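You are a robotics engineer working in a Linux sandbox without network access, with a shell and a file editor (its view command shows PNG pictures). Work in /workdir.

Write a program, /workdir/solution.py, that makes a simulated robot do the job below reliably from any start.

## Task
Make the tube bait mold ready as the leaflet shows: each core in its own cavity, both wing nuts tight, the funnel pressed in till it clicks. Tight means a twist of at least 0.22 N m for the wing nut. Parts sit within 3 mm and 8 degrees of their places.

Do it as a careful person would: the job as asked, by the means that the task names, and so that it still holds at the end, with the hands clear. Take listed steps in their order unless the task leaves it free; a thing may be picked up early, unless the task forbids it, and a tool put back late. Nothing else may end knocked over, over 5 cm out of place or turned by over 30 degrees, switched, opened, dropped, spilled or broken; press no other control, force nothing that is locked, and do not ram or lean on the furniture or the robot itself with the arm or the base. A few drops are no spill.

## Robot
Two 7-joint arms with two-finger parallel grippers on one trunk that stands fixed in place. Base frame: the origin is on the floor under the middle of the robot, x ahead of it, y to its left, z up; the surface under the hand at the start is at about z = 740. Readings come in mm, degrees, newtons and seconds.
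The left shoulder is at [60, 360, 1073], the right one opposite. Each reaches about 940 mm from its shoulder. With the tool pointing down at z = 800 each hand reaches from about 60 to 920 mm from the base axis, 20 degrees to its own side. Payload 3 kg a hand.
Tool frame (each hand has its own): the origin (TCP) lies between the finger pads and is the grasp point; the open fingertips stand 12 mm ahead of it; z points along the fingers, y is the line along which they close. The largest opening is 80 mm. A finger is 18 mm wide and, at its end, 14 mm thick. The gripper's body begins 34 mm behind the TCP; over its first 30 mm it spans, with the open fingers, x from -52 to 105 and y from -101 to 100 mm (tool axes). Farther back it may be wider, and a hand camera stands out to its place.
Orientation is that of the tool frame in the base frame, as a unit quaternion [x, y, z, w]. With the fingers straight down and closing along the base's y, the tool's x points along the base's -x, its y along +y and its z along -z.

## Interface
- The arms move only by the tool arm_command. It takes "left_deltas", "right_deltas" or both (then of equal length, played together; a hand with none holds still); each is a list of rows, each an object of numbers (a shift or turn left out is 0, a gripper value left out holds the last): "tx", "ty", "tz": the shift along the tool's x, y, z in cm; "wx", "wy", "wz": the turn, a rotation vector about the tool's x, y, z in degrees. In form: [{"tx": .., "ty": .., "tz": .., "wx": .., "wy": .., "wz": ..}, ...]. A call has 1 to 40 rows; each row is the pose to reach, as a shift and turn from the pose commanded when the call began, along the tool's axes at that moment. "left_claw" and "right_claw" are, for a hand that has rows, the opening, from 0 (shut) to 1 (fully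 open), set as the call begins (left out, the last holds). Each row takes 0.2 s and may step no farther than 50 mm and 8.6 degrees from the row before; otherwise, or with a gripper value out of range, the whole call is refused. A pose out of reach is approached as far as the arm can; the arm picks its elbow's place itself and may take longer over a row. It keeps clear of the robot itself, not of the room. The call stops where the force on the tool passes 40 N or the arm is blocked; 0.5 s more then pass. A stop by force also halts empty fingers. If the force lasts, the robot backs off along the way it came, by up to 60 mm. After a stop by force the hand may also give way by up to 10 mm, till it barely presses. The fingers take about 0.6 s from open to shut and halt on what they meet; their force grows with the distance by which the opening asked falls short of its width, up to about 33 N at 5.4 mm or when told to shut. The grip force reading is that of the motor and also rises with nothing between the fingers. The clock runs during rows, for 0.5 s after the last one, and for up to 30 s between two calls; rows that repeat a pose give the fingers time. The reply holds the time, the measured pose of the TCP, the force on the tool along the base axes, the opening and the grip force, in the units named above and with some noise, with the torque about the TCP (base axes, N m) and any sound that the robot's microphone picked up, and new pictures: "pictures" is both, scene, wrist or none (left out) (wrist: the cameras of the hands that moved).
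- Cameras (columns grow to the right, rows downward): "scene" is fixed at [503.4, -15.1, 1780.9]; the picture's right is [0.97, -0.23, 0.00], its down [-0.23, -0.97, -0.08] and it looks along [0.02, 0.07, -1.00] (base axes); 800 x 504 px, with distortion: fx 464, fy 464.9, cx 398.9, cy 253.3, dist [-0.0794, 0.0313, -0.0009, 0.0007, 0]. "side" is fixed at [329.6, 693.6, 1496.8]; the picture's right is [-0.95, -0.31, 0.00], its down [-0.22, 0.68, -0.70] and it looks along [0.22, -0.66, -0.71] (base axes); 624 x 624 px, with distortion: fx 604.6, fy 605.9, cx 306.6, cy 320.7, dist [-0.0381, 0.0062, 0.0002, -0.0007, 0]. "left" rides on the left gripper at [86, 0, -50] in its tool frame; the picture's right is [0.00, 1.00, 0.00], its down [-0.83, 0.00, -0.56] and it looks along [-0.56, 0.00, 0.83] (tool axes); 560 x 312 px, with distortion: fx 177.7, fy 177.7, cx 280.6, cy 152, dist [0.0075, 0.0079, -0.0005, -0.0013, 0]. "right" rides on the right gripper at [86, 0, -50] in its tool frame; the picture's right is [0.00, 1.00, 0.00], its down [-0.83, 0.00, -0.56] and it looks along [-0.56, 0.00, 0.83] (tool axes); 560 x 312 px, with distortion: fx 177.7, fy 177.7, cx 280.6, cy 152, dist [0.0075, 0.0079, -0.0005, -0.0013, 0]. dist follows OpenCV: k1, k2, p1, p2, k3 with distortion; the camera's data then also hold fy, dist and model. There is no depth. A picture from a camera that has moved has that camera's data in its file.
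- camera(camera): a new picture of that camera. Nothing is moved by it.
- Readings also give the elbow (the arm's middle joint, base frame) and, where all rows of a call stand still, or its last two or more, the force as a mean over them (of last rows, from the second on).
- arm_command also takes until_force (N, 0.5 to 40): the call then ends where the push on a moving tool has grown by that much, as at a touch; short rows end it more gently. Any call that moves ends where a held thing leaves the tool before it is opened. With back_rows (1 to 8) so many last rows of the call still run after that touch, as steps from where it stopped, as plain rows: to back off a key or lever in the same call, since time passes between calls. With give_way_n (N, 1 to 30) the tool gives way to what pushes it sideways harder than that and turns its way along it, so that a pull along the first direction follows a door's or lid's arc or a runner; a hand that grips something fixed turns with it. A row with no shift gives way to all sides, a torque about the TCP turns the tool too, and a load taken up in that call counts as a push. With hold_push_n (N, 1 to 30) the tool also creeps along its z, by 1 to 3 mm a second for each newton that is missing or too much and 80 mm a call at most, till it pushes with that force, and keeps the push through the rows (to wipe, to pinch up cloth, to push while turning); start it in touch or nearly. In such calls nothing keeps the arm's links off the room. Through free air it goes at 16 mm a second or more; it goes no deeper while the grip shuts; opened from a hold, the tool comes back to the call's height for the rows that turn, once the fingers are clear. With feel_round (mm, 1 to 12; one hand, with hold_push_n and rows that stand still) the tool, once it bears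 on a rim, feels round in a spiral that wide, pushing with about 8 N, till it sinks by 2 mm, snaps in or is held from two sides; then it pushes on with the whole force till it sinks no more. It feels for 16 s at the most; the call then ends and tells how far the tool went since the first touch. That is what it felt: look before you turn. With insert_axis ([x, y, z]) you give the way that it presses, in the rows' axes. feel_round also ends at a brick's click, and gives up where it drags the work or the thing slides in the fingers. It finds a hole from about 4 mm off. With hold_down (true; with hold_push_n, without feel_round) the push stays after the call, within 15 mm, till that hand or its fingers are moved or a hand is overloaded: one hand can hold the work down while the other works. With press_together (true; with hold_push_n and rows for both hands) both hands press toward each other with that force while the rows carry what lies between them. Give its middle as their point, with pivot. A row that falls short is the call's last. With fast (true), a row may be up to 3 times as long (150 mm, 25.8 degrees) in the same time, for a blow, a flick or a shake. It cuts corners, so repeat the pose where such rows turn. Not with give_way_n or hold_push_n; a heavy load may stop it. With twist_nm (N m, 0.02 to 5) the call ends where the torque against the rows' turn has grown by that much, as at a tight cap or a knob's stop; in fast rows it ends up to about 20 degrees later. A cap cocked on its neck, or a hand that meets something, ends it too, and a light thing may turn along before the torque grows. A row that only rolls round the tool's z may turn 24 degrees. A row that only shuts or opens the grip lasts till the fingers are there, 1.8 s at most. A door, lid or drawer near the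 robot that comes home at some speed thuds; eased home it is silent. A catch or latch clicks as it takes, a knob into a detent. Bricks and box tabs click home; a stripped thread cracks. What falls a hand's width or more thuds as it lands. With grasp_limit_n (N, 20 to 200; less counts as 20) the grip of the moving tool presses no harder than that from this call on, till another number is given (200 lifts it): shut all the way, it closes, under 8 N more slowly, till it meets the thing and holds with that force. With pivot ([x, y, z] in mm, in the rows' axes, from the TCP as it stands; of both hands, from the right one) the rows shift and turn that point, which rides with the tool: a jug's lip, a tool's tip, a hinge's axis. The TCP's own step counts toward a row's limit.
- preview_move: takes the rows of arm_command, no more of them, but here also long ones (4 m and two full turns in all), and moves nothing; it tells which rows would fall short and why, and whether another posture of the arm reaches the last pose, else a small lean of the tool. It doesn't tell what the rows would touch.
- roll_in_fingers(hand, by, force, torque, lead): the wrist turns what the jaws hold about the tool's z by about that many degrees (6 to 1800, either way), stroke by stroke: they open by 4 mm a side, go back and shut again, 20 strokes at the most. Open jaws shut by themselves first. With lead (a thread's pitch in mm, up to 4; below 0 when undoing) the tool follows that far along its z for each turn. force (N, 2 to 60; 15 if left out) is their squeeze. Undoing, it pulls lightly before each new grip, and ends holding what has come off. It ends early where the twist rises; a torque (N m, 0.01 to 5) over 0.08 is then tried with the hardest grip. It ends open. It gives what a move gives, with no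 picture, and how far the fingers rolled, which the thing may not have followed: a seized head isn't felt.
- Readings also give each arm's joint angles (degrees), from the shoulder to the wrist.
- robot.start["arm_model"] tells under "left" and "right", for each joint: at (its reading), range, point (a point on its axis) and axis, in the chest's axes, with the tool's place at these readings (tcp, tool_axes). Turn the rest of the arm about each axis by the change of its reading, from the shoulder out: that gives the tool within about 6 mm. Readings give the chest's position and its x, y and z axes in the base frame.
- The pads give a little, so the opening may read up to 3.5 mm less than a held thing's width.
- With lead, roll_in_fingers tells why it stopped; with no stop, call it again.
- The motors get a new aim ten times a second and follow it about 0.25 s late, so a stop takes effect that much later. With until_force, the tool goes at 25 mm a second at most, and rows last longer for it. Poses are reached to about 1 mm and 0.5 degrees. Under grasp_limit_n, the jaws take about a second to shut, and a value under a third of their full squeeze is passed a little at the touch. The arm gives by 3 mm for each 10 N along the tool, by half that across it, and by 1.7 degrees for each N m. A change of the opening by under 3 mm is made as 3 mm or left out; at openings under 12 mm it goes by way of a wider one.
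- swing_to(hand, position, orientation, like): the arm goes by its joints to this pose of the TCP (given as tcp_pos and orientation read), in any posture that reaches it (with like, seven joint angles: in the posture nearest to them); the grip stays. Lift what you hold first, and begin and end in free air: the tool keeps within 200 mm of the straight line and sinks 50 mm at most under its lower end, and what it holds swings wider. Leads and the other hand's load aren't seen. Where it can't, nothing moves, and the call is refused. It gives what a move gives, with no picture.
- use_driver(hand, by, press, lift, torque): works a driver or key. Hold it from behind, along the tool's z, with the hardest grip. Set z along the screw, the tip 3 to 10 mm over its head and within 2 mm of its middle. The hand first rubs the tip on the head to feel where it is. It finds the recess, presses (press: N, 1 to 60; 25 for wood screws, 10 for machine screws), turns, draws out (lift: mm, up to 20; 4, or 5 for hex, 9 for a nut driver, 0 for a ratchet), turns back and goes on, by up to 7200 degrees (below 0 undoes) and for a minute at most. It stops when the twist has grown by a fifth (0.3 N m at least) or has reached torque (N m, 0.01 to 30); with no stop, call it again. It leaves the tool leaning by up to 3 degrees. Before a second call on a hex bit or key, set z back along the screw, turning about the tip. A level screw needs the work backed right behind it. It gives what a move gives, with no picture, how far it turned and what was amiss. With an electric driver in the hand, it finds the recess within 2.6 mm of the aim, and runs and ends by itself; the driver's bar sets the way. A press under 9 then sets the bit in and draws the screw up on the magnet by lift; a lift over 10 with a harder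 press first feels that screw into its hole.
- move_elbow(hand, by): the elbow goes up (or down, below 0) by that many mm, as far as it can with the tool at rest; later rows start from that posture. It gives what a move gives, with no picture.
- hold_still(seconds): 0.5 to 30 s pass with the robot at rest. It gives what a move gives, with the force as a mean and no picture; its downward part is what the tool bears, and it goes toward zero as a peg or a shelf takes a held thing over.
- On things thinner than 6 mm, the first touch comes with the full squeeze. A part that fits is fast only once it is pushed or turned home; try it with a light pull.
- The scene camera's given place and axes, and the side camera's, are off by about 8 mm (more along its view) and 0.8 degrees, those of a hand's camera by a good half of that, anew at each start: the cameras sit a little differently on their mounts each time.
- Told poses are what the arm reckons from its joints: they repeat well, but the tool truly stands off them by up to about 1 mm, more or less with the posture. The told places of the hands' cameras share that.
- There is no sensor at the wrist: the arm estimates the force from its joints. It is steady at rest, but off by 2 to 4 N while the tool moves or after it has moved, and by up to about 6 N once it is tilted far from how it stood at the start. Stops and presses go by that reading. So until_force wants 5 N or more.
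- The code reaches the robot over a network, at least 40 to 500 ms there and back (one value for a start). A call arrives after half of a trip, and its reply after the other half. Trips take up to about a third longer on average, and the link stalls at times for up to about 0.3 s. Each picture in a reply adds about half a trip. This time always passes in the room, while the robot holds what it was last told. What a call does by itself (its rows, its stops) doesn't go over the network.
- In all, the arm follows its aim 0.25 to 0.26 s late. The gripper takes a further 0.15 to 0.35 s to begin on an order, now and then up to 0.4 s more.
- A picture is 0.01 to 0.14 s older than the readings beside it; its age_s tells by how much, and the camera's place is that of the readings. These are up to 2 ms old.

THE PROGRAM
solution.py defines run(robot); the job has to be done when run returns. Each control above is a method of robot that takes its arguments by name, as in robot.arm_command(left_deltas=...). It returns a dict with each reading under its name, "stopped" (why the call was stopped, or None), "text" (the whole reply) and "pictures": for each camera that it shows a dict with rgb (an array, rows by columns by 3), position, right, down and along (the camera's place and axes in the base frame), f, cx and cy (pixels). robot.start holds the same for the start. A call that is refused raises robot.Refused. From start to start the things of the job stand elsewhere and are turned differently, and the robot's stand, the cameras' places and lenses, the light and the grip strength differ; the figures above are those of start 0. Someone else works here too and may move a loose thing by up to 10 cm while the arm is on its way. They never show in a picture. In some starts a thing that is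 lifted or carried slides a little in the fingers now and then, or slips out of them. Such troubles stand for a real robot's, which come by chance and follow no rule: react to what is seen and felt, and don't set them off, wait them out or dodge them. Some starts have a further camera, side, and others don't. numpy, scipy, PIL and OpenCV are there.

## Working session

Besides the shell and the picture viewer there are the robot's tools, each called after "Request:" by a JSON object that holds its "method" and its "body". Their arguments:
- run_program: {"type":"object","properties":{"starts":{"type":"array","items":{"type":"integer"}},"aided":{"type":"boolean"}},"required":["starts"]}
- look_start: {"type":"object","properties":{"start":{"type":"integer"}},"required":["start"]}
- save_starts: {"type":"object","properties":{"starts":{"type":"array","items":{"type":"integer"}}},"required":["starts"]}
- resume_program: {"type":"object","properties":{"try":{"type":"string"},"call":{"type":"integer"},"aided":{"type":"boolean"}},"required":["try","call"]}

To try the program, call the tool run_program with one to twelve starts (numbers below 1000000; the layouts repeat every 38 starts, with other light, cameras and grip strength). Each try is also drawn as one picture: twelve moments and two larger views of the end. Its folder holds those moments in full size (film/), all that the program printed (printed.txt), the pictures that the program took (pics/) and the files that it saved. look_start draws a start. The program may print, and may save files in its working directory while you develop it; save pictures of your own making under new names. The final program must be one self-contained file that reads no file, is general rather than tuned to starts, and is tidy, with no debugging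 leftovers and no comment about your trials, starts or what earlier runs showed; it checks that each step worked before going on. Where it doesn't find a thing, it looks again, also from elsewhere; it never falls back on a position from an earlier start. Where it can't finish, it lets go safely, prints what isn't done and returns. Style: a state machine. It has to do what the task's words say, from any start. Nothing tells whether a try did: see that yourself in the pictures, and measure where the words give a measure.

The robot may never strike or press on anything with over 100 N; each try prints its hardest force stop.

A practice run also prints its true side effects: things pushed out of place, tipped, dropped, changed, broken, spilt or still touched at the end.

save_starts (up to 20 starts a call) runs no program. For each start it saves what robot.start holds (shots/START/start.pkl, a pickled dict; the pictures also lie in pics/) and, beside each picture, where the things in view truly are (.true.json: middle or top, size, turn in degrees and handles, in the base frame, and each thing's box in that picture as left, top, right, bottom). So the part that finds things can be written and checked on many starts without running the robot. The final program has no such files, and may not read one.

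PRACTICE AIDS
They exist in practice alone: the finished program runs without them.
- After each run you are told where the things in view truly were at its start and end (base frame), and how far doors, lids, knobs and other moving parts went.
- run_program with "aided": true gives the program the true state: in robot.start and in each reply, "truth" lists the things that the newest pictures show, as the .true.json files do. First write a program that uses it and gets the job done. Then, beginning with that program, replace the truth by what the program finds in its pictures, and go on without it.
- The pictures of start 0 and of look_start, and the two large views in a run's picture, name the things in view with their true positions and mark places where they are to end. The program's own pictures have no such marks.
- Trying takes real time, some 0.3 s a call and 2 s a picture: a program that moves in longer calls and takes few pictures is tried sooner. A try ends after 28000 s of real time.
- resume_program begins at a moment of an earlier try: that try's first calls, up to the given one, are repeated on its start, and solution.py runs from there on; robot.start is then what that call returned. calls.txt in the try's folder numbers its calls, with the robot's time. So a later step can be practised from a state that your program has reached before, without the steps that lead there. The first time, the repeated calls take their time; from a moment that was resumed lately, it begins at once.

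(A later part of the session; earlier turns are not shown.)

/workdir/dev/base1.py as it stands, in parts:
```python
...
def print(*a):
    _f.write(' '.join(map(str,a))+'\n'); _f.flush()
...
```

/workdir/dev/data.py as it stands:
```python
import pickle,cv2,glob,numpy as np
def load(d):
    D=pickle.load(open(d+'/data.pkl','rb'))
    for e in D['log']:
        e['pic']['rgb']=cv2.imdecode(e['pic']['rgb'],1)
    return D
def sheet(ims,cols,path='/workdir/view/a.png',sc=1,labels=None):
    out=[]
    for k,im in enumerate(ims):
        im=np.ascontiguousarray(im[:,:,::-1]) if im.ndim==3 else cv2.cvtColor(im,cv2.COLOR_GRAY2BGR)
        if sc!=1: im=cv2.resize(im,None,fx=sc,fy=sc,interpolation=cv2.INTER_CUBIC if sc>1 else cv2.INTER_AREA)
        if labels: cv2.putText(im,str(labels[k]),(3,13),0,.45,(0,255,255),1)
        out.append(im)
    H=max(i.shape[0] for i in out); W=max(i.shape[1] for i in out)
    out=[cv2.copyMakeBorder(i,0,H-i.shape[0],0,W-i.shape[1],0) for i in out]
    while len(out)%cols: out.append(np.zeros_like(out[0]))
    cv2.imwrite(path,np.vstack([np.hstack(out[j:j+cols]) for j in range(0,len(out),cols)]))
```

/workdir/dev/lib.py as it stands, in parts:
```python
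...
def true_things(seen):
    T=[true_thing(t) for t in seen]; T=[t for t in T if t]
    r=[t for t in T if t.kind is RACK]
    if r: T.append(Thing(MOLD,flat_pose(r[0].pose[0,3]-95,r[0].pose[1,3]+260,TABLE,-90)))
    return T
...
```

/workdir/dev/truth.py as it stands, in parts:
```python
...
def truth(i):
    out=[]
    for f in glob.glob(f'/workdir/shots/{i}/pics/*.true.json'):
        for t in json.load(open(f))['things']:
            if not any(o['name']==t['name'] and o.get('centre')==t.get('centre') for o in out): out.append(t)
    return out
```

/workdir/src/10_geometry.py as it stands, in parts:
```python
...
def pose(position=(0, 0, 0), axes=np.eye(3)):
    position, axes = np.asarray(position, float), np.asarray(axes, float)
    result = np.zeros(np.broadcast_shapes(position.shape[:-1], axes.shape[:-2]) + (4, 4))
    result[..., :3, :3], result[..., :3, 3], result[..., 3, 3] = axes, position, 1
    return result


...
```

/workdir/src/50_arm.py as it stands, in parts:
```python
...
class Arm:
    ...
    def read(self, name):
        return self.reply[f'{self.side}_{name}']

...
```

```bash
cd /workdir && cat src/50_arm.py src/60_room.py src/70_plans.py
```

```text
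# ---------------------------------------------------------------- the arms

DOWN = np.diag([-1.0, 1.0, -1.0])
WIDE = 80.0


def tool_axes(yaw, pitch=0):
    """Fingers down, turned by yaw; pitch raises the camera's side."""
    return turn(np.multiply.outer(yaw, Z)) @ DOWN @ turn(np.multiply.outer(pitch, Y))


def lean_of(where):
    """The level rotation vector that tips the fingers from straight down to where they point."""
    pointing = where[..., :3, 2]
    return unit(np.cross(-Z, pointing)) * angle_between(-Z, pointing)[..., None]


def line_to(start, goal, step, turn_step=6.0):
    """Evenly spaced poses from just after start to goal."""
    shift, spin = goal[:3, 3] - start[:3, 3], turn_vector(goal[:3, :3] @ start[:3, :3].T)
    count = max(1, math.ceil(np.linalg.norm(shift) / step), math.ceil(np.linalg.norm(spin) / turn_step))
    shares = np.arange(1, count + 1)[:, None] / count
    return list(pose(start[:3, 3] + shares * shift, turn(shares * spin) @ start[:3, :3]))


class Chain:
    """An arm's joints, to tell beforehand what it reaches and where its links will be."""

    def __init__(self, model, chest):
        self.at, self.limits = np.array(model['at']), np.array(model['range'])
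        self.points = carry(chest, np.array(model['point']))
        self.axes = unit(np.array(model['axis'])) @ chest[:3, :3].T
        self.tool = chest @ pose(model['tcp'], np.array(model['tool_axes']).T)
        self.shoulder = self.points[0]
        self.sense = np.sign(self.axes[0, 2])

    def bearing(self, position):
        return np.degrees(np.arctan2(position[..., 1] - self.shoulder[1], position[..., 0] - self.shoulder[0]))

    def yaw_of(self, where):
        """The tool's yaw, counted within the sweep of the last joint."""
        level = turn(-lean_of(where)) @ where[..., :3, :3] @ DOWN
        middle = self.bearing(where[..., :3, 3]) - self.sense * self.limits[6].mean()
        return middle + wrap(np.degrees(np.arctan2(level[..., 1, 0], level[..., 0, 0])) - middle)

    def forward(self, angles):
        moved, points, axes = pose(np.zeros((len(angles), 3))), [], []
        for point, axis, change in zip(self.points, self.axes, (angles - self.at).T):
            points.append(spot(moved, point))
            axes.append(moved[:, :3, :3] @ axis)
            spin = turn(change[:, None] * axis)
            moved = moved @ pose(point - spin @ point, spin)
        return moved @ self.tool, np.stack(points, 1), np.stack(axes, 1)

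    def solve(self, goals):
        """For each goal: how strained the posture is (infinite out of reach), and the joints' places."""
        bearing = self.bearing(goals[:, :3, 3])
        angles = np.tile([0.0, 30, 0, 95, 0, 55, 0], (len(goals), 1))
        angles[:, 0], angles[:, 6] = self.sense * bearing, self.sense * (bearing - self.yaw_of(goals))
        for _ in range(14):
            tool, points, axes = self.forward(angles)
            spin = turn_vector(goals[:, :3, :3] @ np.swapaxes(tool[:, :3, :3], 1, 2))
            error = np.hstack([goals[:, :3, 3] - tool[:, :3, 3], 4 * spin])
            effect = np.dstack([np.radians(np.cross(axes, tool[:, None, :3, 3] - points)), 4 * axes])
            step = (effect @ np.linalg.solve(np.swapaxes(effect, 1, 2) @ effect + 0.05 * np.eye(6), error[..., None]))[..., 0]
            angles += step * 20 / np.maximum(np.abs(step).max(1, keepdims=True), 20)
        room = np.minimum(angles - self.limits[:, 0], self.limits[:, 1] - angles).min(1)
        bend = angles[:, 3]
        strain = np.clip(1 - room / 30, 0, None) ** 2 + np.clip((75 - bend) / 25, 0, None) ** 2
        strain += np.clip(np.abs(angles[:, 4]) / 60 - 0.5, 0, None) ** 2
        return np.where((np.abs(error).max(1) < 1) & (room > 6) & (bend > 44), strain, np.inf), points


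class Arm:
    """One arm with its gripper and camera. Moves are given as poses in the base frame."""

    def __init__(self, robot, side):
        self.robot, self.side, self.reply = robot, side, robot.start
        chest = pose(robot.start['chest position'], np.array(robot.start['chest axes']).T)
        self.chain = Chain(robot.start['arm_model'][side], chest)
        self.camera = Camera(robot.start['pictures'][side], self.pose)
        outward = np.sign(self.chain.shoulder[1])
        self.park = pose(self.chain.shoulder * (1, 1, 0) + (340, 130 * outward, TABLE + 290), DOWN)
        self.mold = None

    def read(self, name):
        return self.reply[f'{self.side}_{name}']

    @property
    def pose(self):
        return pose(self.read('tcp_pos'), Rotation.from_quat(self.read('orientation')).as_matrix())

    @property
    def opening(self):
        return self.read('grip_width')

    def rows(self, poses):
        steps = inverse(self.pose) @ np.array(poses)
        values = np.hstack([steps[:, :3, 3] / 10, turn_vector(steps[:, :3, :3])])
        return [dict(zip(('tx', 'ty', 'tz', 'wx', 'wy', 'wz'), map(float, row))) for row in values]

    def command(self, poses, opening=None, **options):
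        options[f'{self.side}_deltas'] = self.rows(poses)
        if opening is not None:
            options[f'{self.side}_claw'] = float(np.clip(opening / WIDE, 0, 1))
        self.reply = self.robot.arm_command(**options)
        return not self.reply['stopped']

    def follow(self, poses, opening=None, **options):
        """Goes through closely spaced poses; False if it was stopped or fell short."""
        for first in range(0, len(poses), 24):
            piece = poses[first:first + 24]
            if not self.command(line_to(self.pose, piece[0], 45, 8) + piece[1:], opening, **options):
                return False
            if np.linalg.norm(self.pose[:3, 3] - piece[-1][:3, 3]) > 6:
                return False
        return True

    def slide(self, goal, step, **options):
        return self.follow(line_to(self.pose, goal, step), **options)

    def rise(self, height, step=12):
        return self.slide(raised(self.pose, height), step)

    def grip(self, opening):
        self.command([self.pose] * 2, opening)

    def look(self):
        self.command([self.pose] * 2, pictures='wrist')
        return View(self.reply['pictures'][self.side], self.camera, self.pose, self.opening)

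    def between(self, start, goal, step):
        """Poses from just after start to goal that turn the way the wrist can."""
        ends = np.array([start, goal])
        places, leans, yaws = ends[:, :3, 3], lean_of(ends), self.chain.yaw_of(ends)
        spin = np.hypot(yaws[1] - yaws[0], np.linalg.norm(leans[1] - leans[0]))
        count = max(1, math.ceil(np.linalg.norm(places[1] - places[0]) / step), math.ceil(spin / 6))
        places, leans, yaws = (np.linspace(*values, count + 1)[1:] for values in (places, leans, yaws))
        return list(pose(places, turn(leans) @ tool_axes(yaws)))


# ---------------------------------------------------------------- room to move

def spaced(low, high, step):
    return np.linspace(low, high, max(2, math.ceil((high - low) / step) + 1))


def box_faces(lows, highs, step):
    points = grid(*[spaced(low, high, step) for low, high in zip(lows, highs)])
    return points[(np.isclose(points, lows) | np.isclose(points, highs)).any(1)]


def finger_points(narrowest, widest):
    """Points of the space that the fingers sweep between two openings."""
    layers = [grid(spaced(-half, half, 4.5), spaced(narrowest / 2, widest / 2 + thick, 4.5), (z,))
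              for z, half, thick in ((12, 9, 14), (5, 9, 15), (-3, 9, 16), (-14, 10, 20), (-26, 11, 25))]
    return np.vstack([layer * (1, side, 1) for layer in layers for side in (1, -1)])


BODY_POINTS = np.vstack([
    grid(spaced(-20, 20, 14), spaced(-101, 101, 14), (-34,)),
    grid((-51, -36, 36, 51), spaced(-101, 101, 14), (-41.5,)),
    grid((-51, 51), spaced(-101, 101, 14), (-56, -72, -100)),
    grid(spaced(63, 87, 12), (-18, -6, 6, 18), (-41.5,)),
    grid((105,), (-18, -6, 6, 18), (-59, -80)),
])
LEAFLET_PLANES = ConvexHull([(x, y, z) for x in (-210, 210) for y, z in ((0, -5), (134, 265), (193, -5))]).equations


class Room:
    """The space that the things on the table leave to a hand."""

    def __init__(self, things):
        self.leaflets = [thing for thing in things if thing.kind is LEAFLET]
        self.tops = heights([solid for thing in things if thing.kind is not LEAFLET for solid in thing.solids])
        self.near, self.wide = cv2.dilate(self.tops, disc(2.5)), cv2.dilate(self.tops, disc(10))

    @staticmethod
    def sunk(chart, poses, points):
        placed = carry(poses, points)
        return (look_up(chart, placed) - placed[..., 2]).max(-1)

    def depth(self, poses, narrowest, widest):
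        """How far each pose would have to rise for the hand to be clear; below 0 it is clear."""
        return np.maximum(self.sunk(self.near, poses, finger_points(narrowest, widest)) + 0.6,
                          self.sunk(self.wide, poses, BODY_POINTS) + 2.5)

    def leaflet_gap(self, points):
        gaps = [(carry(inverse(thing.pose), points) @ LEAFLET_PLANES[:, :3].T + LEAFLET_PLANES[:, 3]).max(-1)
                for thing in self.leaflets]
        return np.min(gaps + [np.full(points.shape[:-1], 1000.0)], 0)

    def strain(self, arm, poses, opening, load=np.zeros((0, 3))):
        """The strain of each pose for an arm; infinite out of reach or too near the leaflet."""
        if not len(poses):
            return np.zeros(0)
        strain, joints = arm.chain.solve(poses)
        hand = np.vstack([BODY_POINTS[::2], finger_points(opening, opening)[::3], load])
        forearm = joints[:, [4]] + np.array([0, 0.25, 0.5])[:, None] * (joints[:, [3]] - joints[:, [4]])
        links = np.hstack([carry(poses, grid((0,), (0,), (-125, -170, -215, -250))), forearm])
        gap = np.minimum(self.leaflet_gap(carry(poses, hand)).min(1), self.leaflet_gap(links).min(1) - 62)
        return np.where(gap > 7, strain + np.clip(1 - gap / 30, 0, None), np.inf)

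    def route(self, arm, start, goal, opening, held=None):
        """Poses that lead up, across over everything and down to the goal; None if there is no way."""
        load = np.zeros((0, 3)) if held is None else carry(held.pose, held.kind.skin)
        body = np.vstack([BODY_POINTS, finger_points(arm.opening, arm.opening), finger_points(opening, opening), load])
        step = 30 if held is None else 22
        for pull in (0, 50, 110, 190):
            stops = [start] + [pose(-min(pull, max(end[0, 3] - 380, 0)) * X) @ end for end in (start, goal)] + [goal]
            across = np.array([start] + [where for a, b in zip(stops, stops[1:]) if not np.allclose(a, b)
                                         for where in arm.between(a, b, step)])
            lift = self.sunk(np.maximum(self.wide, TABLE + 40), across, body) + (9 if held else 16)
            across[:, 2, 3] = np.maximum(across[:, 2, 3], (across[:, 2, 3] + lift).max())
            climb, descent = line_to(start, across[0], 14), line_to(across[-1], goal, 12)
            if np.isfinite(self.strain(arm, across[min(2, len(across) - 1):], opening, load[::4])).all():
                return climb + list(across) + [across[-1]] + descent
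        return None

    def viewpoints(self, arm, target, distance, yaws, pitches):
        """Tool poses from which the camera has a target in plain view, with yaw, pitch and strain of each."""
        yaw, pitch, below, farther = grid(yaws, pitches, (0, 0.25), (1, 1.3, 1.7)).T
        axes, mount = tool_axes(yaw, pitch), arm.camera.mount
        rays = unit(mount[:3, 2] + below[:, None] * mount[:3, 1]) * (distance * farther)[:, None]
        poses = pose(target - (axes @ (mount[:3, 3] + rays)[..., None])[..., 0], axes)
        sight = target + unit(spot(poses, mount[:3, 3]) - target)[:, None] * np.arange(8, 120, 4)[:, None]
        hidden = (look_up(self.tops, sight) > sight[..., 2]).any(1) | (self.leaflet_gap(sight) < 3).any(1)
        strain = np.full(len(poses), np.inf)
        clear = self.depth(poses, WIDE, WIDE) < -10
        strain[clear] = self.strain(arm, poses[clear], WIDE)
        return poses, yaw, pitch, strain + 3 * hidden + below + 3 * (farther - 1)


# ---------------------------------------------------------------- plans

@dataclass
class Plan:
    """One move of a thing: by which arm and grasp, from which tool pose, to which pose of the thing."""
    arm: Arm
    grasp: Grasp
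    pick: np.ndarray
    goal: np.ndarray
    seats: bool
    cost: float


def awkwardness(room, arm, poses, grasps, limit=400):
    """How awkward each tool pose is with its grasp; infinite where it cannot be taken."""
    lean = np.linalg.norm(lean_of(poses), axis=1)
    cost = np.where((lean < 53) & (np.abs(poses[:, 2, 1]) < 0.34), (lean / 45) ** 2, np.inf)
    widths = np.array([grasp.width for grasp in grasps])
    for width in np.unique(widths):
        rows = np.flatnonzero((widths == width) & np.isfinite(cost))
        if len(rows):
            cost[rows] += np.where(room.depth(poses[rows], width, width + GAPE) < 0, 0, np.inf)
            cost[rows] += 0.5 * (room.depth(poses[rows], width, width + GAPE + 12) > 0)
    cost += [grasp.cost for grasp in grasps]
    rows = np.flatnonzero(np.isfinite(cost))
    rows = np.random.default_rng(0).permutation(rows)
    rows = rows[np.argsort(cost[rows] // 1.0, kind='stable')]
    cost[rows[limit:]] = np.inf
    rows = rows[:limit]
    for width in np.unique(widths[rows]):
        same = rows[widths[rows] == width]
        cost[same] += room.strain(arm, poses[same], width + GAPE)
        same = same[np.isfinite(cost[same])]
        cost[same] += 0.3 * room.strain(arm, raised(poses[same], 35), width + GAPE)
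    return cost


def easiest(room, arm, places, grasps):
    """For each grasp: the cost of the easiest of the places, and that place."""
    poses = places[:, None] @ np.array([grasp.tool for grasp in grasps])
    cost = awkwardness(room, arm, poses.reshape(-1, 4, 4), grasps * len(places)).reshape(len(places), -1)
    return cost.min(0), places[cost.argmin(0)]


class Planner:
    """Finds the next move that brings a thing to its seat, by way of the table where one move will not do."""

    def __init__(self, arms, others, area, seat, rng):
        self.arms, self.room, self.area, self.seat, self.rng = arms, Room(others), area, seat, rng

    def plan(self, thing, direct=True):
        for moves in range(0 if direct else 1, 4):
            plan = self.search(thing.kind, thing.pose, moves, direct)
            if plan:
                return plan
        return None

    def search(self, kind, where, moves, direct=True):
        """A first move, such that the thing is seated after so many more."""
        picks = []
        for arm in self.arms:
            grasps = [grasp for grasp in kind.grasps if moves or grasp.seats]
            costs, places = easiest(self.room, arm, where @ kind.twins, grasps)
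            picks += [Plan(arm, grasp, place @ grasp.tool, None, False, cost)
                      for grasp, cost, place in zip(grasps, costs, places) if np.isfinite(cost)]
        if not moves:
            return min(self.seatings(kind, picks), key=lambda plan: plan.cost, default=None)
        for plan in sorted(self.stopovers(kind, picks, moves - 1), key=lambda plan: plan.cost)[:(10, 5, 3)[moves - 1]]:
            if self.search(kind, plan.goal, moves - 1):
                return plan
        return None

    def seatings(self, kind, picks):
        for arm in self.arms:
            own = [pick for pick in picks if pick.arm is arm]
            if own:
                costs, goals = easiest(self.room, arm, self.seat @ kind.twins, [pick.grasp for pick in own])
                yield from (replace(pick, goal=goal, seats=True, cost=pick.cost + cost)
                            for pick, cost, goal in zip(own, costs, goals) if np.isfinite(cost))

    def free_places(self, kind, origin):
        """Roomy places on the table, near the seat, the arms and where the thing comes from."""
        places = grid(*[np.arange(0, size, 5) for size in CHART_SIZE]) * CELL + CHART_CORNER
        bare = cv2.distanceTransform((self.room.tops <= TABLE).astype(np.uint8), cv2.DIST_L2, 5) * CELL
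        inland = cv2.distanceTransform(self.area, cv2.DIST_L2, 5) * CELL
        gap = np.minimum(look_up(bare, places), self.room.leaflet_gap(np.insert(places, 2, TABLE + 60, 1)) - 20)
        gap = np.minimum(gap, look_up(inland, places) * 1.5 - 30) - kind.radius
        reach = np.max([np.linalg.norm(places - arm.chain.shoulder[:2], axis=1) for arm in self.arms], 0)
        merit = np.minimum(gap, 100) - 0.12 * np.linalg.norm(places - origin[:2], axis=1) - 0.3 * np.clip(reach - 720, 0, None)
        merit = np.where(gap > 12, merit - 0.1 * np.linalg.norm(places - self.seat[:2, 3], axis=1), -np.inf)
        merit += self.rng.uniform(0, 8, len(merit))
        for _ in range(5):
            place = places[merit.argmax()]
            if np.isfinite(merit.max()):
                yield place
            merit[np.linalg.norm(places - place, axis=1) < 90] = -np.inf

    def stopovers(self, kind, picks, moves):
        """For each roomy place, arm and way to lie from which so many moves may do: the easiest ways to put it there."""
        if not picks:
            return
        for rank, place in enumerate(self.free_places(kind, picks[0].pick[:3, 3])):
            for arm, rest in itertools.product(self.arms, kind.rests):
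                own = sorted((pick for pick in picks if pick.arm is arm), key=lambda pick: pick.cost)
                if rest.moves != moves or not own:
                    continue
                goals = np.array([kind.resting(rest, *place, TABLE, yaw) for yaw in range(0, 360, 30)])
                goals, plans = np.repeat(goals, len(own), 0), own * len(goals)
                tools = np.array([plan.grasp.tool for plan in plans])
                eased = set_down_poses(kind, goals, tools)
                costs = awkwardness(self.room, arm, eased @ tools, [plan.grasp for plan in plans], 200)
                costs += [plan.cost for plan in plans]
                costs += 0.25 * rank + angle_between(eased[:, :3, 2], goals[:, :3, 2]) / 20
                by_yaw = costs.reshape(-1, len(own))
                for row in np.argsort(by_yaw.min(1))[:3]:
                    best = row * len(own) + by_yaw[row].argmin()
                    if np.isfinite(costs[best]):
                        yield replace(plans[best], goal=goals[best], cost=costs[best])


def set_down_poses(kind, goals, tools):
    """The goals tipped a little toward an upright hand, no farther than the thing falls back by itself."""
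    lean = lean_of(goals @ tools)
    ease = np.clip(np.linalg.norm(lean, axis=-1, keepdims=True) - 30, 0, kind.settles)
    tipped = pose(goals[..., :3, 3], turn(-unit(lean) * ease) @ goals[..., :3, :3])
    tipped[..., 2, 3] += TABLE - carry(tipped, kind.shape.corners)[..., 2].min(-1)
    return tipped
```

```bash
cd /workdir; echo ------; cat dev/lib.py; echo -----; cat dev/truth.py; echo ------; cat dev/t9.py; echo -----; cat dev/t10.py; echo ------; cat solution.py
```

```text
------
import glob,sys,time,pickle
sys.path.insert(0,'/workdir/dev')
from data import load,sheet
for _f in sorted(glob.glob('/workdir/src/[0-9]*.py')): exec(compile(open(_f).read(),_f,'exec'))
np.set_printoptions(suppress=True,precision=2,linewidth=200)
def mkviews(log):
    cams={}; out=[]
    for e in log:
        h=e['cam']
        if h not in('left','right'): continue
        s=e['read']; T=pose(s[h+'_tcp_pos'],Rotation.from_quat(s[h+'_orientation']).as_matrix())
        cams.setdefault(h,Camera(e['pic'],T))
        v=View(e['pic'],cams[h],T,s[h+'_grip_width']); v.tag=e['tag']; v.hand=h; v.truth=e.get('truth'); out.append(v)
    return cams,out
def draw(v,items,sc=3,pad=14,crop=True,mask=False):
    im=cv2.resize(v.picture['rgb'],None,fx=sc,fy=sc,interpolation=cv2.INTER_CUBIC); P=[]
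    if mask:
        m=cv2.resize(v.free,None,fx=sc,fy=sc,interpolation=cv2.INTER_NEAREST)>.5; im[~m]=im[~m]//2+np.array([0,0,90],np.uint8)
    for s,T in items:
        l=trace(s,T,v); P.append(l.pixels)
        for p,b in zip(l.pixels,l.bounding):
            q=np.round((p+.5)*sc-.5).astype(int); im[q[1],q[0]]=(0,255,255) if b else (255,0,255)
            if sc>=4: im[q[1]:q[1]+2,q[0]:q[0]+2]=im[q[1],q[0]]
    P=np.vstack(P)
    if crop and len(P):
        a=np.maximum(P.min(0)-pad,0).astype(int)*sc; b=(P.max(0)+pad).astype(int)*sc; im=im[a[1]:b[1],a[0]:b[0]]
    return im
NOM=pose((86,0,-50),np.column_stack([Y,(-0.8277,0,-0.5612),(-0.5612,0,0.8277)]))
def true_thing(t):
    n=t['name']; c=np.array(t['centre']); R=turn(t['yaw']*Z)
    if n=='mold core':
        k=int(np.argmin(abs(np.array((40,45,50,55))-max(t['size'])))); L=40+5*k
        return Thing(CORES[k],pose([*(c-(L/2-8)*R[:,1])[:2],c[2]-11.5],R))
    if n=='dowel pin': return Thing(PIN,pose(c-13*Z))
    if n=='upper mold half': return Thing(LID,pose(c-23*Z,R))
    if n=='pin rack': return Thing(RACK,pose([*c[:2],TABLE],R))
    if n=='wing nut': R=R@turn(t['tilt']*X); return Thing(NUT,pose(c-11*R[:,2],R))
    if n=='sprue funnel': R=R@turn(t['tilt']*X); return Thing(FUNNEL,pose(c-17*R[:,2],R))
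    if n=='mold leaflet': return Thing(LEAFLET,flat_pose(*c[:2],TABLE,t['yaw'])@pose((0,-96.5,0)))
def true_things(seen):
    T=[true_thing(t) for t in seen]; T=[t for t in T if t]
    r=[t for t in T if t.kind is RACK]
    if r: T.append(Thing(MOLD,flat_pose(r[0].pose[0,3]-95,r[0].pose[1,3]+260,TABLE,-90)))
    return T
def versus(t,TT):
    o=min((u for u in TT if u.kind is t.kind),key=lambda u:np.linalg.norm(u.centre-t.centre))
    a=np.linalg.norm(turn_vector(o.pose[:3,:3].T@t.pose[:3,:3]))
    if t.kind in(PIN,FUNNEL,NUT): a=angle_between(o.pose[:3,2],t.pose[:3,2])
    if t.kind is RACK: a=min(a,180-a)
    return np.linalg.norm(o.centre-t.centre),a
-----
import json,glob
def truth(i):
    out=[]
    for f in glob.glob(f'/workdir/shots/{i}/pics/*.true.json'):
        for t in json.load(open(f))['things']:
            if not any(o['name']==t['name'] and o.get('centre')==t.get('centre') for o in out): out.append(t)
    return out
------
exec(open('/workdir/dev/lib.py').read())
cal=pickle.load(open('dev/cal2.pkl','rb'))
for st in (1,3,9,20):
  D=load(f'runs/016_start{st}'); cams,V=mkviews(D['log']); TT=true_things(D['seen']); t0=time.time()
  V=[v for v in V if v.tag=='survey']
  for h,c in cams.items():
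    c.learn([v for v in V if v.hand==h]); P=(inverse(NOM@pose(cal[st,'b',h][1][:3],turn(cal[st,'b',h][1][3:])))[:3,3]-inverse(c.mount)[:3,3]); print(' ',h,c.table_tint,P)
  def rep(t): d,a=versus(t,TT); print('   %-12s q %.2f s %4.0f v %.2f  off %.1f %.0f  %s'%(t.kind.name,t.quality,t.score,getattr(t,'value',0),d,a,'' if d<6 else '   <<<'),round(time.time()-t0,1))
  mo=Mosaic(V,TABLE+8); area=table_area(mo)
  L=find_leaflet(mo,area); rep(L)
  M,Ld=[find_slab(k,mo,area,L.solids) for k in(MOLD,LID)]; rep(M); rep(Ld)
  R=find_slab(RACK,mo,area,L.solids); rep(R)
  floor=heights(M.solids[:2]+Ld.solids[:1]+R.solids); mo=Mosaic(V,floor+9); known=L.solids+Ld.solids[1:]+R.solids; area=cv2.erode(area,disc(10)); ims=[]
  for k,n in [(c,1) for c in CORES]+[(FUNNEL,1),(NUT,2),(PIN,2)]:
    if k is PIN: known+=M.solids+Ld.solids
    F=sorted(find_parts(k,n,V,mo,area,floor,known),key=lambda t:-t.quality)
    if k in(PIN,NUT): ims.append((255*mo.chart(k.paint,known)*(area*.7+.3)).astype(np.uint8)[100:450,80:720])
    for t in F[:n+1]: rep(t)
    for t in F[:n]: known+=t.solids
  if st in(9,):sheet(ims,2)
-----
exec(open('/workdir/dev/lib.py').read())
from truth import truth
import types
s=pickle.load(open('shots/0/start.pkl','rb')); robot=types.SimpleNamespace(start=s)
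arms=[Arm(robot,h) for h in('left','right')]
D=load('runs/016_start9')
for a in arms:
    E=[e for e in D['log'] if e['cam']==a.side]; q=np.array([e['read'][a.side+'_joint angles'] for e in E]); T=a.chain.forward(q)[0]
    print(np.abs(T[:,:3,3]-[e['read'][a.side+'_tcp_pos'] for e in E]).max(0)); t=time.time(); st,_=a.chain.solve(T); print(st,time.time()-t)
for k in CORES[:1]+[PIN,LID,NUT,FUNNEL]: t=time.time(); print(k.name,len(k.grasps),sum(g.seats for g in k.grasps),round(time.time()-t,1))
------
import math, pickle
import numpy as np, cv2
from scipy.spatial.transform import Rotation as Rot
np.set_printoptions(suppress=True, precision=2, linewidth=200)
def pose(p, R):
    T = np.eye(4); T[:3,:3] = R; T[:3,3] = p; return T
def Rz(d): return Rot.from_euler('z', d, degrees=True).as_matrix()
def Ry(d): return Rot.from_euler('y', d, degrees=True).as_matrix()
def Rx(d): return Rot.from_euler('x', d, degrees=True).as_matrix()
DOWN = np.diag([-1., 1., -1.])
def down(yaw=0, pitch=0, roll=0): return Rz(yaw) @ DOWN @ Ry(pitch) @ Rx(roll)
KNOWN=('clock','left_','right_','chest','left joints','right joints','pictures')
class X:
    def __init__(s, robot):
        s.r = robot; s.last = dict(robot.start); s.log = []; s.cmd={h:s.T(h) for h in('left','right')}; s.truth=robot.start.get('truth')
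    def T(s, h):
        return pose(s.last[h+'_tcp_pos'], Rot.from_quat(s.last[h+'_orientation']).as_matrix())
    def took(s, h, r, tag='', G=None):
        s.last.update(r)
        if tag is not None:
            e=''
            if G is not None: e='err %s %s'%(s.T(h)[:3,3]-G[:3,3], Rot.from_matrix(s.T(h)[:3,:3]@G[:3,:3].T).as_rotvec(degrees=True))
            print(tag, r['clock'], r[h+'_tcp_pos'], e, 'F',r[h+'_wrist_force'],'M',r[h+'_wrist_torque'],'w',r[h+'_grip_width'],r[h+'_grasp_force'],'q',np.round(r[h+'_joint angles']).astype(int), [l for l in r['text'].split('\n') if not l.startswith(KNOWN)] or '')
        return r
    def row(s,p,rv): return dict(zip(('tx','ty','tz','wx','wy','wz'), map(float,[*(np.array(p)/10), *rv])))
    def rows(s, h, G, mm=45, deg=8):
        D = np.linalg.inv(s.cmd[h]) @ G
        rv = Rot.from_matrix(D[:3,:3]).as_rotvec(degrees=True)
        n = max(1, math.ceil(np.linalg.norm(D[:3,3])/mm), math.ceil(np.linalg.norm(rv)/deg))
        return [s.row(D[:3,3]*k/n, rv*k/n) for k in range(1,n+1)]
    def play(s,h,rows,claw=None,tag='',G=None,**kw):
        a = {h+'_deltas': rows}
        if claw is not None: a[h+'_claw'] = claw/80
        r = s.took(h,s.r.arm_command(**a, **kw), tag, G)
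        w=rows[-1]
        s.cmd[h]=s.cmd[h]@pose([w['tx']*10,w['ty']*10,w['tz']*10],Rot.from_rotvec([w['wx'],w['wy'],w['wz']],degrees=True).as_matrix())
        if r['stopped'] or 'hold_push_n' in kw or 'give_way_n' in kw or np.linalg.norm(s.cmd[h][:3,3]-s.T(h)[:3,3])>8: s.cmd[h]=s.T(h)
        return r
    def go(s, h, p, R=None, claw=None, mm=45, deg=8, still=0, tag=None, **kw):
        R=s.cmd[h][:3,:3] if R is None else R
        while True:
            rows = s.rows(h, pose(p,R), mm, deg)
            more = len(rows)+still > 40
            r = s.play(h,(rows+[rows[-1]]*still)[:40],claw,tag,pose(p,R),**kw)
            if not more or r['stopped']: return r
    def by(s,h,d,**kw): return s.go(h,s.cmd[h][:3,3]+d,**kw)
    def grip(s,h,w,tag='grip',**kw): return s.play(h,[s.row([0,0,0],[0,0,0])]*2,w,tag,**kw)
    def exact(s,h,p,R,n=2,tag=None):
        s.go(h,p,R,still=1,tag=tag)
        for k in range(n):
            M=s.T(h); C=s.cmd[h]
            s.play(h,s.rows(h,pose(C[:3,3]+p-M[:3,3],R@M[:3,:3].T@C[:3,:3]))*2,None,tag,pose(p,R))
    def pic(s, c, tag=''):
        r = s.r.camera(camera=c)
        s.truth=r.get('truth')
        s.log.append(dict(tag=tag, cam=c, pic=r['pictures'][c], truth=r.get('truth'), read={k:v for k,v in s.last.items() if k not in('pictures','truth')}))
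        pickle.dump(s.log, open('log.pkl','wb'))
        return r
    def things(s,n): return [t for t in s.truth if t['name']==n]
    def show(s,n):
        for t in s.things(n): print('    truth',n,t['centre'],t['size'],'yaw',t['yaw'],'tilt',t['tilt'],t['foot_top_z'])
_f=open('out.txt','w')
def print(*a):
    _f.write(' '.join(map(str,a))+'\n'); _f.flush()
def wrap(a): return (a+180)%360-180
def run(robot):
    x = X(robot); log=[]
    def keep(r,tag,cams):
        for c in cams:
            p=dict(r['pictures'][c]); p['rgb']=cv2.imencode('.png',p['rgb'])[1]
            log.append(dict(tag=tag,cam=c,pic=p,truth=r.get('truth'),read={k:v for k,v in x.last.items() if k not in('pictures','truth','arm_model')}))
    def both(L,R,tag):
        a=x.rows('left',L); b=x.rows('right',R); n=max(len(a),len(b))+1
        a+=[a[-1]]*(n-len(a)); b+=[b[-1]]*(n-len(b))
        r=x.took('left',robot.arm_command(left_deltas=a,right_deltas=b,pictures='wrist' if tag else 'none')); x.cmd={'left':L,'right':R}
        if tag: keep(r,tag,('left','right'))
        return r
    seen=list(robot.start['truth'])
    for xx,yl,yr in((670,380,-120),(670,120,-380),(480,120,-380),(480,380,-120)):
        r=both(pose([xx,yl,965],down(0,20)),pose([xx,yr,965],down(0,20)),'survey')
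        seen+=[t for t in r['truth'] if not any(s['name']==t['name'] and np.hypot(*(np.array(s['centre'])-t['centre'])[:2])<5 for s in seen)]
    park={'left':pose([420,480,1020],down(0)),'right':pose([420,-480,1020],down(0))}
    both(park['left'],park['right'],'park')
    keep(robot.camera(camera='scene'),'scene',['scene'])
    rack=[t for t in seen if t['name']=='pin rack']
    if rack:
        m=np.array(rack[0]['centre'][:2])+[-95,260]
        for h,sy in(('left',360),('right',-360)):
            S=np.array([60,sy])
            def near(p,lim=760):
                d=np.linalg.norm(p-S); return S+(p-S)*min(1,lim/d)
            x.go(h,[*near(m),900],down(0))
            for yaw,pitch,off,z in((0,15,25,845),(75,0,25,835),(-75,0,25,835),(0,0,0,830)):
                p=near(m+Rz(yaw)[:2,0]*off,780-3.6*pitch)
                keep(x.go(h,[*p,z],down(yaw,pitch),still=1,pictures='wrist',tag='cal'),'cal',[h])
            for t in seen:
                c=np.array(t['centre'][:2])
                if t['name'] in('pin rack','mold leaflet') or (c[1]>0)!=(sy>0): continue
                for dy in(-30,30):
                    yaw=math.degrees(math.atan2(*(c-S)[::-1]))*.5+dy
                    p=near(c-Rz(yaw)[:2,0]*5); p[0]=min(p[0],m[0]+100)
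                    keep(x.go(h,[*p,835],down(yaw),still=1,pictures='wrist',tag='look'),'look '+t['name'],[h])
            x.by(h,[0,0,60]); x.go(h,park[h][:3,3],down(0))
    pickle.dump(dict(log=log,seen=seen),open('data.pkl','wb'))
```

View /workdir/start0/pics/000_side.png

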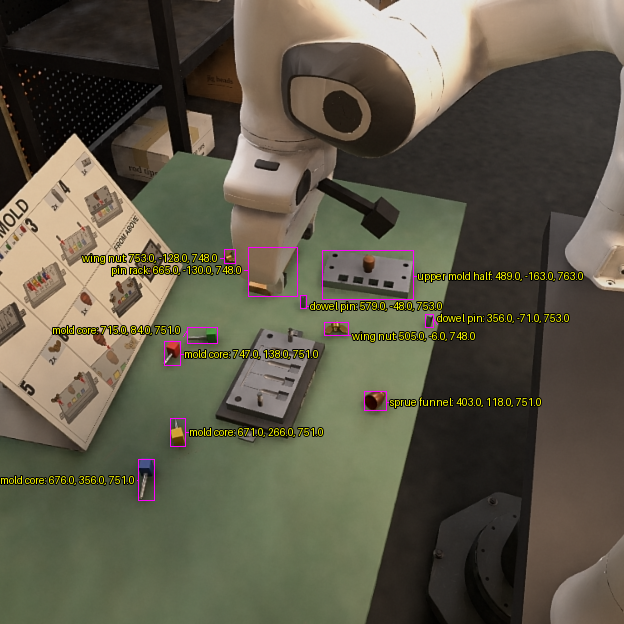

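```bash
cd /workdir && cat dev/data.py dev/o.sh dev/show.py; ls runs runs/016_start1; python3 - <<'E'
import sys,pickle; sys.path.insert(0,'dev')
from truth import truth
for t in truth(0): print(t)
s=pickle.load(open('shots/0/start.pkl','rb')); print(s.keys()); print(s['arm_model']['left']); print({k:v for k,v in s['pictures']['left'].items() if k!='rgb'})
E
```

```text
import pickle,cv2,glob,numpy as np
def load(d):
    D=pickle.load(open(d+'/data.pkl','rb'))
    for e in D['log']:
        e['pic']['rgb']=cv2.imdecode(e['pic']['rgb'],1)
    return D
def sheet(ims,cols,path='/workdir/view/a.png',sc=1,labels=None):
    out=[]
    for k,im in enumerate(ims):
        im=np.ascontiguousarray(im[:,:,::-1]) if im.ndim==3 else cv2.cvtColor(im,cv2.COLOR_GRAY2BGR)
        if sc!=1: im=cv2.resize(im,None,fx=sc,fy=sc,interpolation=cv2.INTER_CUBIC if sc>1 else cv2.INTER_AREA)
        if labels: cv2.putText(im,str(labels[k]),(3,13),0,.45,(0,255,255),1)
        out.append(im)
    H=max(i.shape[0] for i in out); W=max(i.shape[1] for i in out)
    out=[cv2.copyMakeBorder(i,0,H-i.shape[0],0,W-i.shape[1],0) for i in out]
    while len(out)%cols: out.append(np.zeros_like(out[0]))
    cv2.imwrite(path,np.vstack([np.hstack(out[j:j+cols]) for j in range(0,len(out),cols)]))
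d=$(ls -d /workdir/runs/* | tail -1); echo $d; sed 's/; the commanded pose[^]]*//; s/err \[[^]]*\] \[[^]]*\]//' $d/out.txt | cut -c1-${1:-330}; tail -1 $d/calls.txt; tail -3 $d/printed.txt | cut -c1-400; date
import sys,pickle,cv2,numpy as np,glob
# show.py run idx... [--crop x0,y0,x1,y1] [--s scale] [--c cols]
a=sys.argv[1:]; crop=None; sc=1.; cols=3
while '--crop' in a: i=a.index('--crop'); crop=list(map(int,a[i+1].split(','))); del a[i:i+2]
while '--s' in a: i=a.index('--s'); sc=float(a[i+1]); del a[i:i+2]
while '--c' in a: i=a.index('--c'); cols=int(a[i+1]); del a[i:i+2]
d=sorted(glob.glob('/workdir/runs/%s*'%a[0]))[-1] if a[0]!='last' else sorted(glob.glob('/workdir/runs/*'))[-1]
L=pickle.load(open(d+'/log.pkl','rb'))
idx=[int(k) for k in a[1:]] or range(len(L))
ims=[]
for k in idx:
    im=L[k]['pic']['rgb'][:,:,::-1]
    if im.shape[1]!=560: im=cv2.resize(im,(560,312))
    if crop: im=im[crop[1]:crop[3],crop[0]:crop[2]]
    im=cv2.resize(im,None,fx=sc,fy=sc,interpolation=cv2.INTER_CUBIC); cv2.putText(im,f"{k} {L[k]['tag']}",(4,14),0,.5,(0,255,255),1); ims.append(im)
while len(ims)%cols: ims.append(np.zeros_like(ims[0]))
cv2.imwrite('/workdir/view/a.png',np.vstack([np.hstack(ims[j:j+cols]) for j in range(0,len(ims),cols)]))
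runs:
002_start1
004_start0
005_start0
006_start0
007_start0
008_start0
009_start0
010_start0
011_start0
012_start0
013_start0
014_start0
015_start0
016_start1
016_start20
016_start3
016_start9

runs/016_start1:
calls.txt
data.pkl
film
film.png
out.txt
pics
printed.txt
solution.py
{'name': 'mold core', 'centre': [747.0, 138.0, 751.0], 'size': [16.0, 40.0, 23.0], 'yaw': -3.0, 'tilt': 0, 'foot_top_z': [740.0, 763.0], 'box': [164, 341, 180, 365]}
{'name': 'mold core', 'centre': [671.0, 266.0, 751.0], 'size': [16.0, 45.0, 23.0], 'yaw': -146.0, 'tilt': 0, 'foot_top_z': [740.0, 763.0], 'box': [170, 418, 185, 446]}
{'name': 'mold core', 'centre': [715.0, 84.0, 751.0], 'size': [16.0, 50.0, 23.0], 'yaw': -67.0, 'tilt': 0, 'foot_top_z': [740.0, 763.0], 'box': [187, 327, 217, 343]}
{'name': 'mold core', 'centre': [676.0, 356.0, 751.0], 'size': [16.0, 55.0, 23.0], 'yaw': 18.0, 'tilt': 0, 'foot_top_z': [740.0, 763.0], 'box': [138, 459, 154, 500]}
{'name': 'dowel pin', 'centre': [579.0, -48.0, 753.0], 'size': [10.0, 10.0, 26.0], 'yaw': -130.0, 'tilt': 0, 'foot_top_z': [740.0, 766.0], 'box': [300, 295, 306, 308]}
{'name': 'dowel pin', 'centre': [356.0, -71.0, 753.0], 'size': [10.0, 10.0, 26.0], 'yaw': -152.0, 'tilt': 0, 'foot_top_z': [740.0, 766.0], 'box': [425, 314, 433, 327]}
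{'name': 'upper mold half', 'centre': [489.0, -163.0, 763.0], 'size': [160.0, 90.0, 46.0], 'yaw': -174.0, 'tilt': 0, 'foot_top_z': [740.0, 786.0], 'box': [322, 250, 413, 299]}
{'name': 'wing nut', 'centre': [753.0, -128.0, 748.0], 'size': [40.0, 16.0, 22.0], 'yaw': -39.0, 'tilt': 90, 'foot_top_z': [740.0, 756.0], 'box': [224, 249, 235, 263]}
{'name': 'wing nut', 'centre': [505.0, -6.0, 748.0], 'size': [40.0, 16.0, 22.0], 'yaw': -158.0, 'tilt': 90, 'foot_top_z': [740.0, 756.0], 'box': [324, 322, 348, 335]}
{'name': 'sprue funnel', 'centre': [403.0, 118.0, 751.0], 'size': [26.0, 26.0, 34.0], 'yaw': -116.0, 'tilt': 73, 'foot_top_z': [733.0, 768.0], 'box': [364, 391, 386, 410]}
{'name': 'pin rack', 'centre': [665.0, -130.0, 748.0], 'size': [150.0, 44.0, 16.0], 'yaw': -90.0, 'tilt': 0, 'foot_top_z': [740.0, 756.0], 'box': [248, 247, 297, 296]}
dict_keys(['stopped', 'text', 'clock', 'left_tcp_pos', 'left_orientation', 'left_wrist_force', 'left_wrist_torque', 'left_grip_width', 'left_grasp_force', 'left_joint angles', 'left_elbow', 'right_tcp_pos', 'right_orientation', 'right_wrist_force', 'right_wrist_torque', 'right_grip_width', 'right_grasp_force', 'right_joint angles', 'right_elbow', 'chest position', 'chest axes', 'pictures', 'arm_model'])
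{'at': [11.16, -13.63, 7.07, 131.96, 1.89, 61.57, 17.1], 'range': [[-164.0, 164.0], [-99.0, 99.0], [-164.0, 164.0], [6.0, 174.0], [-164.0, 164.0], [-33.0, 179.0], [-209.0, 119.0]], 'point': [[60.0, 360.0, 0.0], [60.0, 360.0, 0.0], [-13.1, 374.4, 307.1], [63.0, 349.0, 326.4], [422.5, 235.4, 216.2], [422.5, 235.4, 216.2], [506.6, 209.4, 109.2]], 'axis': [[0.0, 0.0, -1.0], [0.1935, 0.9811, 0.0], [0.2312, -0.0456, -0.9718], [0.3095, 0.9505, 0.029], [-0.8405, 0.2591, 0.4759], [0.2946, 0.9556, 0.0], [-0.0002, 0.0, 1.0]], 'slides': [False, False, False, False, False, False, False], 'tcp': [506.6, 209.4, 9.2], 'tool_axes': [[-1.0, 0.0006, -0.0002], [0.0006, 1.0, 0.0], [0.0002, 0.0, -1.0]]}
{'position': array([ 421.2,  209.6, 1133.2]), 'right': array([2.e-04, 1.e+00, 8.e-04]), 'down': array([ 8.268e-01, -6.000e-04,  5.626e-01]), 'along': array([ 5.626e-01,  5.000e-04, -8.268e-01]), 'f': 177.7, 'cx': 280.6, 'cy': 152.0, 'fy': 177.7, 'dist': array([ 0.0075,  0.0079, -0.0005, -0.0013,  0.    ]), 'model': 'radial', 'age_s': 0.039}
```

```bash
cd /workdir && python3 - <<'E'
exec(open('/workdir/dev/lib.py').read())
from truth import truth
for i in range(38):
    T=true_things(truth(i)); M=[t for t in T if t.kind is MOLD]; L=[t for t in T if t.kind is LEAFLET]
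    print(i,len(T),M[0].pose[:2,3] if M else None, (L[0].pose[:2,3]-(M[0].pose[:2,3] if M else 0)) if L else None, [k.name for k in CORES+[PIN,LID,NUT,FUNNEL] if sum(t.kind is k for t in T)!=(2 if k in(PIN,NUT) else 1)], 'side' in pickle.load(open(f'shots/{i}/start.pkl','rb'))['pictures'])
E
```

```text
0 12 [570. 130.] None [] True
1 10 None None [] True
2 13 [670.  30.] [161.56 111.37] [] True
3 12 [620. -70.] None [] True
4 12 [720. -20.] None [] True
5 12 [620.  80.] None [] True
6 12 [570.  30.] None [] True
7 12 [620. -20.] None [] True
8 13 [620. -20.] [239.51 -54.68] [] True
9 12 [720. -70.] None [] True
10 12 [670. 130.] None [] True
11 12 [720. -20.] None [] True
12 13 [620.  30.] [209.22  62.76] [] True
13 12 [670. -20.] None [] True
14 12 [620.  30.] None [] True
15 12 [670. -20.] None [] True
16 13 [570. -20.] [210.69 123.1 ] [] True
17 12 [670. -20.] None [] True
18 13 [620. -20.] [229.51 -13.68] [] True
19 12 [770.  30.] None [] True
20 12 [720. -70.] None [] True
21 12 [620. -20.] None [] True
22 10 None None [] True
23 12 [670. -20.] None [] True
24 12 [620.  30.] None [] True
25 12 [620. -20.] None [] True
26 12 [720.  30.] None [] True
27 12 [670.  80.] None [] True
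28 12 [620.  30.] None [] True
29 12 [670. -20.] None [] True
30 12 [620.  80.] None [] True
31 13 [620. -20.] [220.56 -14.63] [] True
32 12 [670.  80.] None [] True
33 13 [570.  80.] [223.74  43.27] [] True
34 12 [720. -70.] None [] True
35 12 [720.  80.] None [] True
36 10 None None [] True
37 12 [670.  30.] None [] True
```

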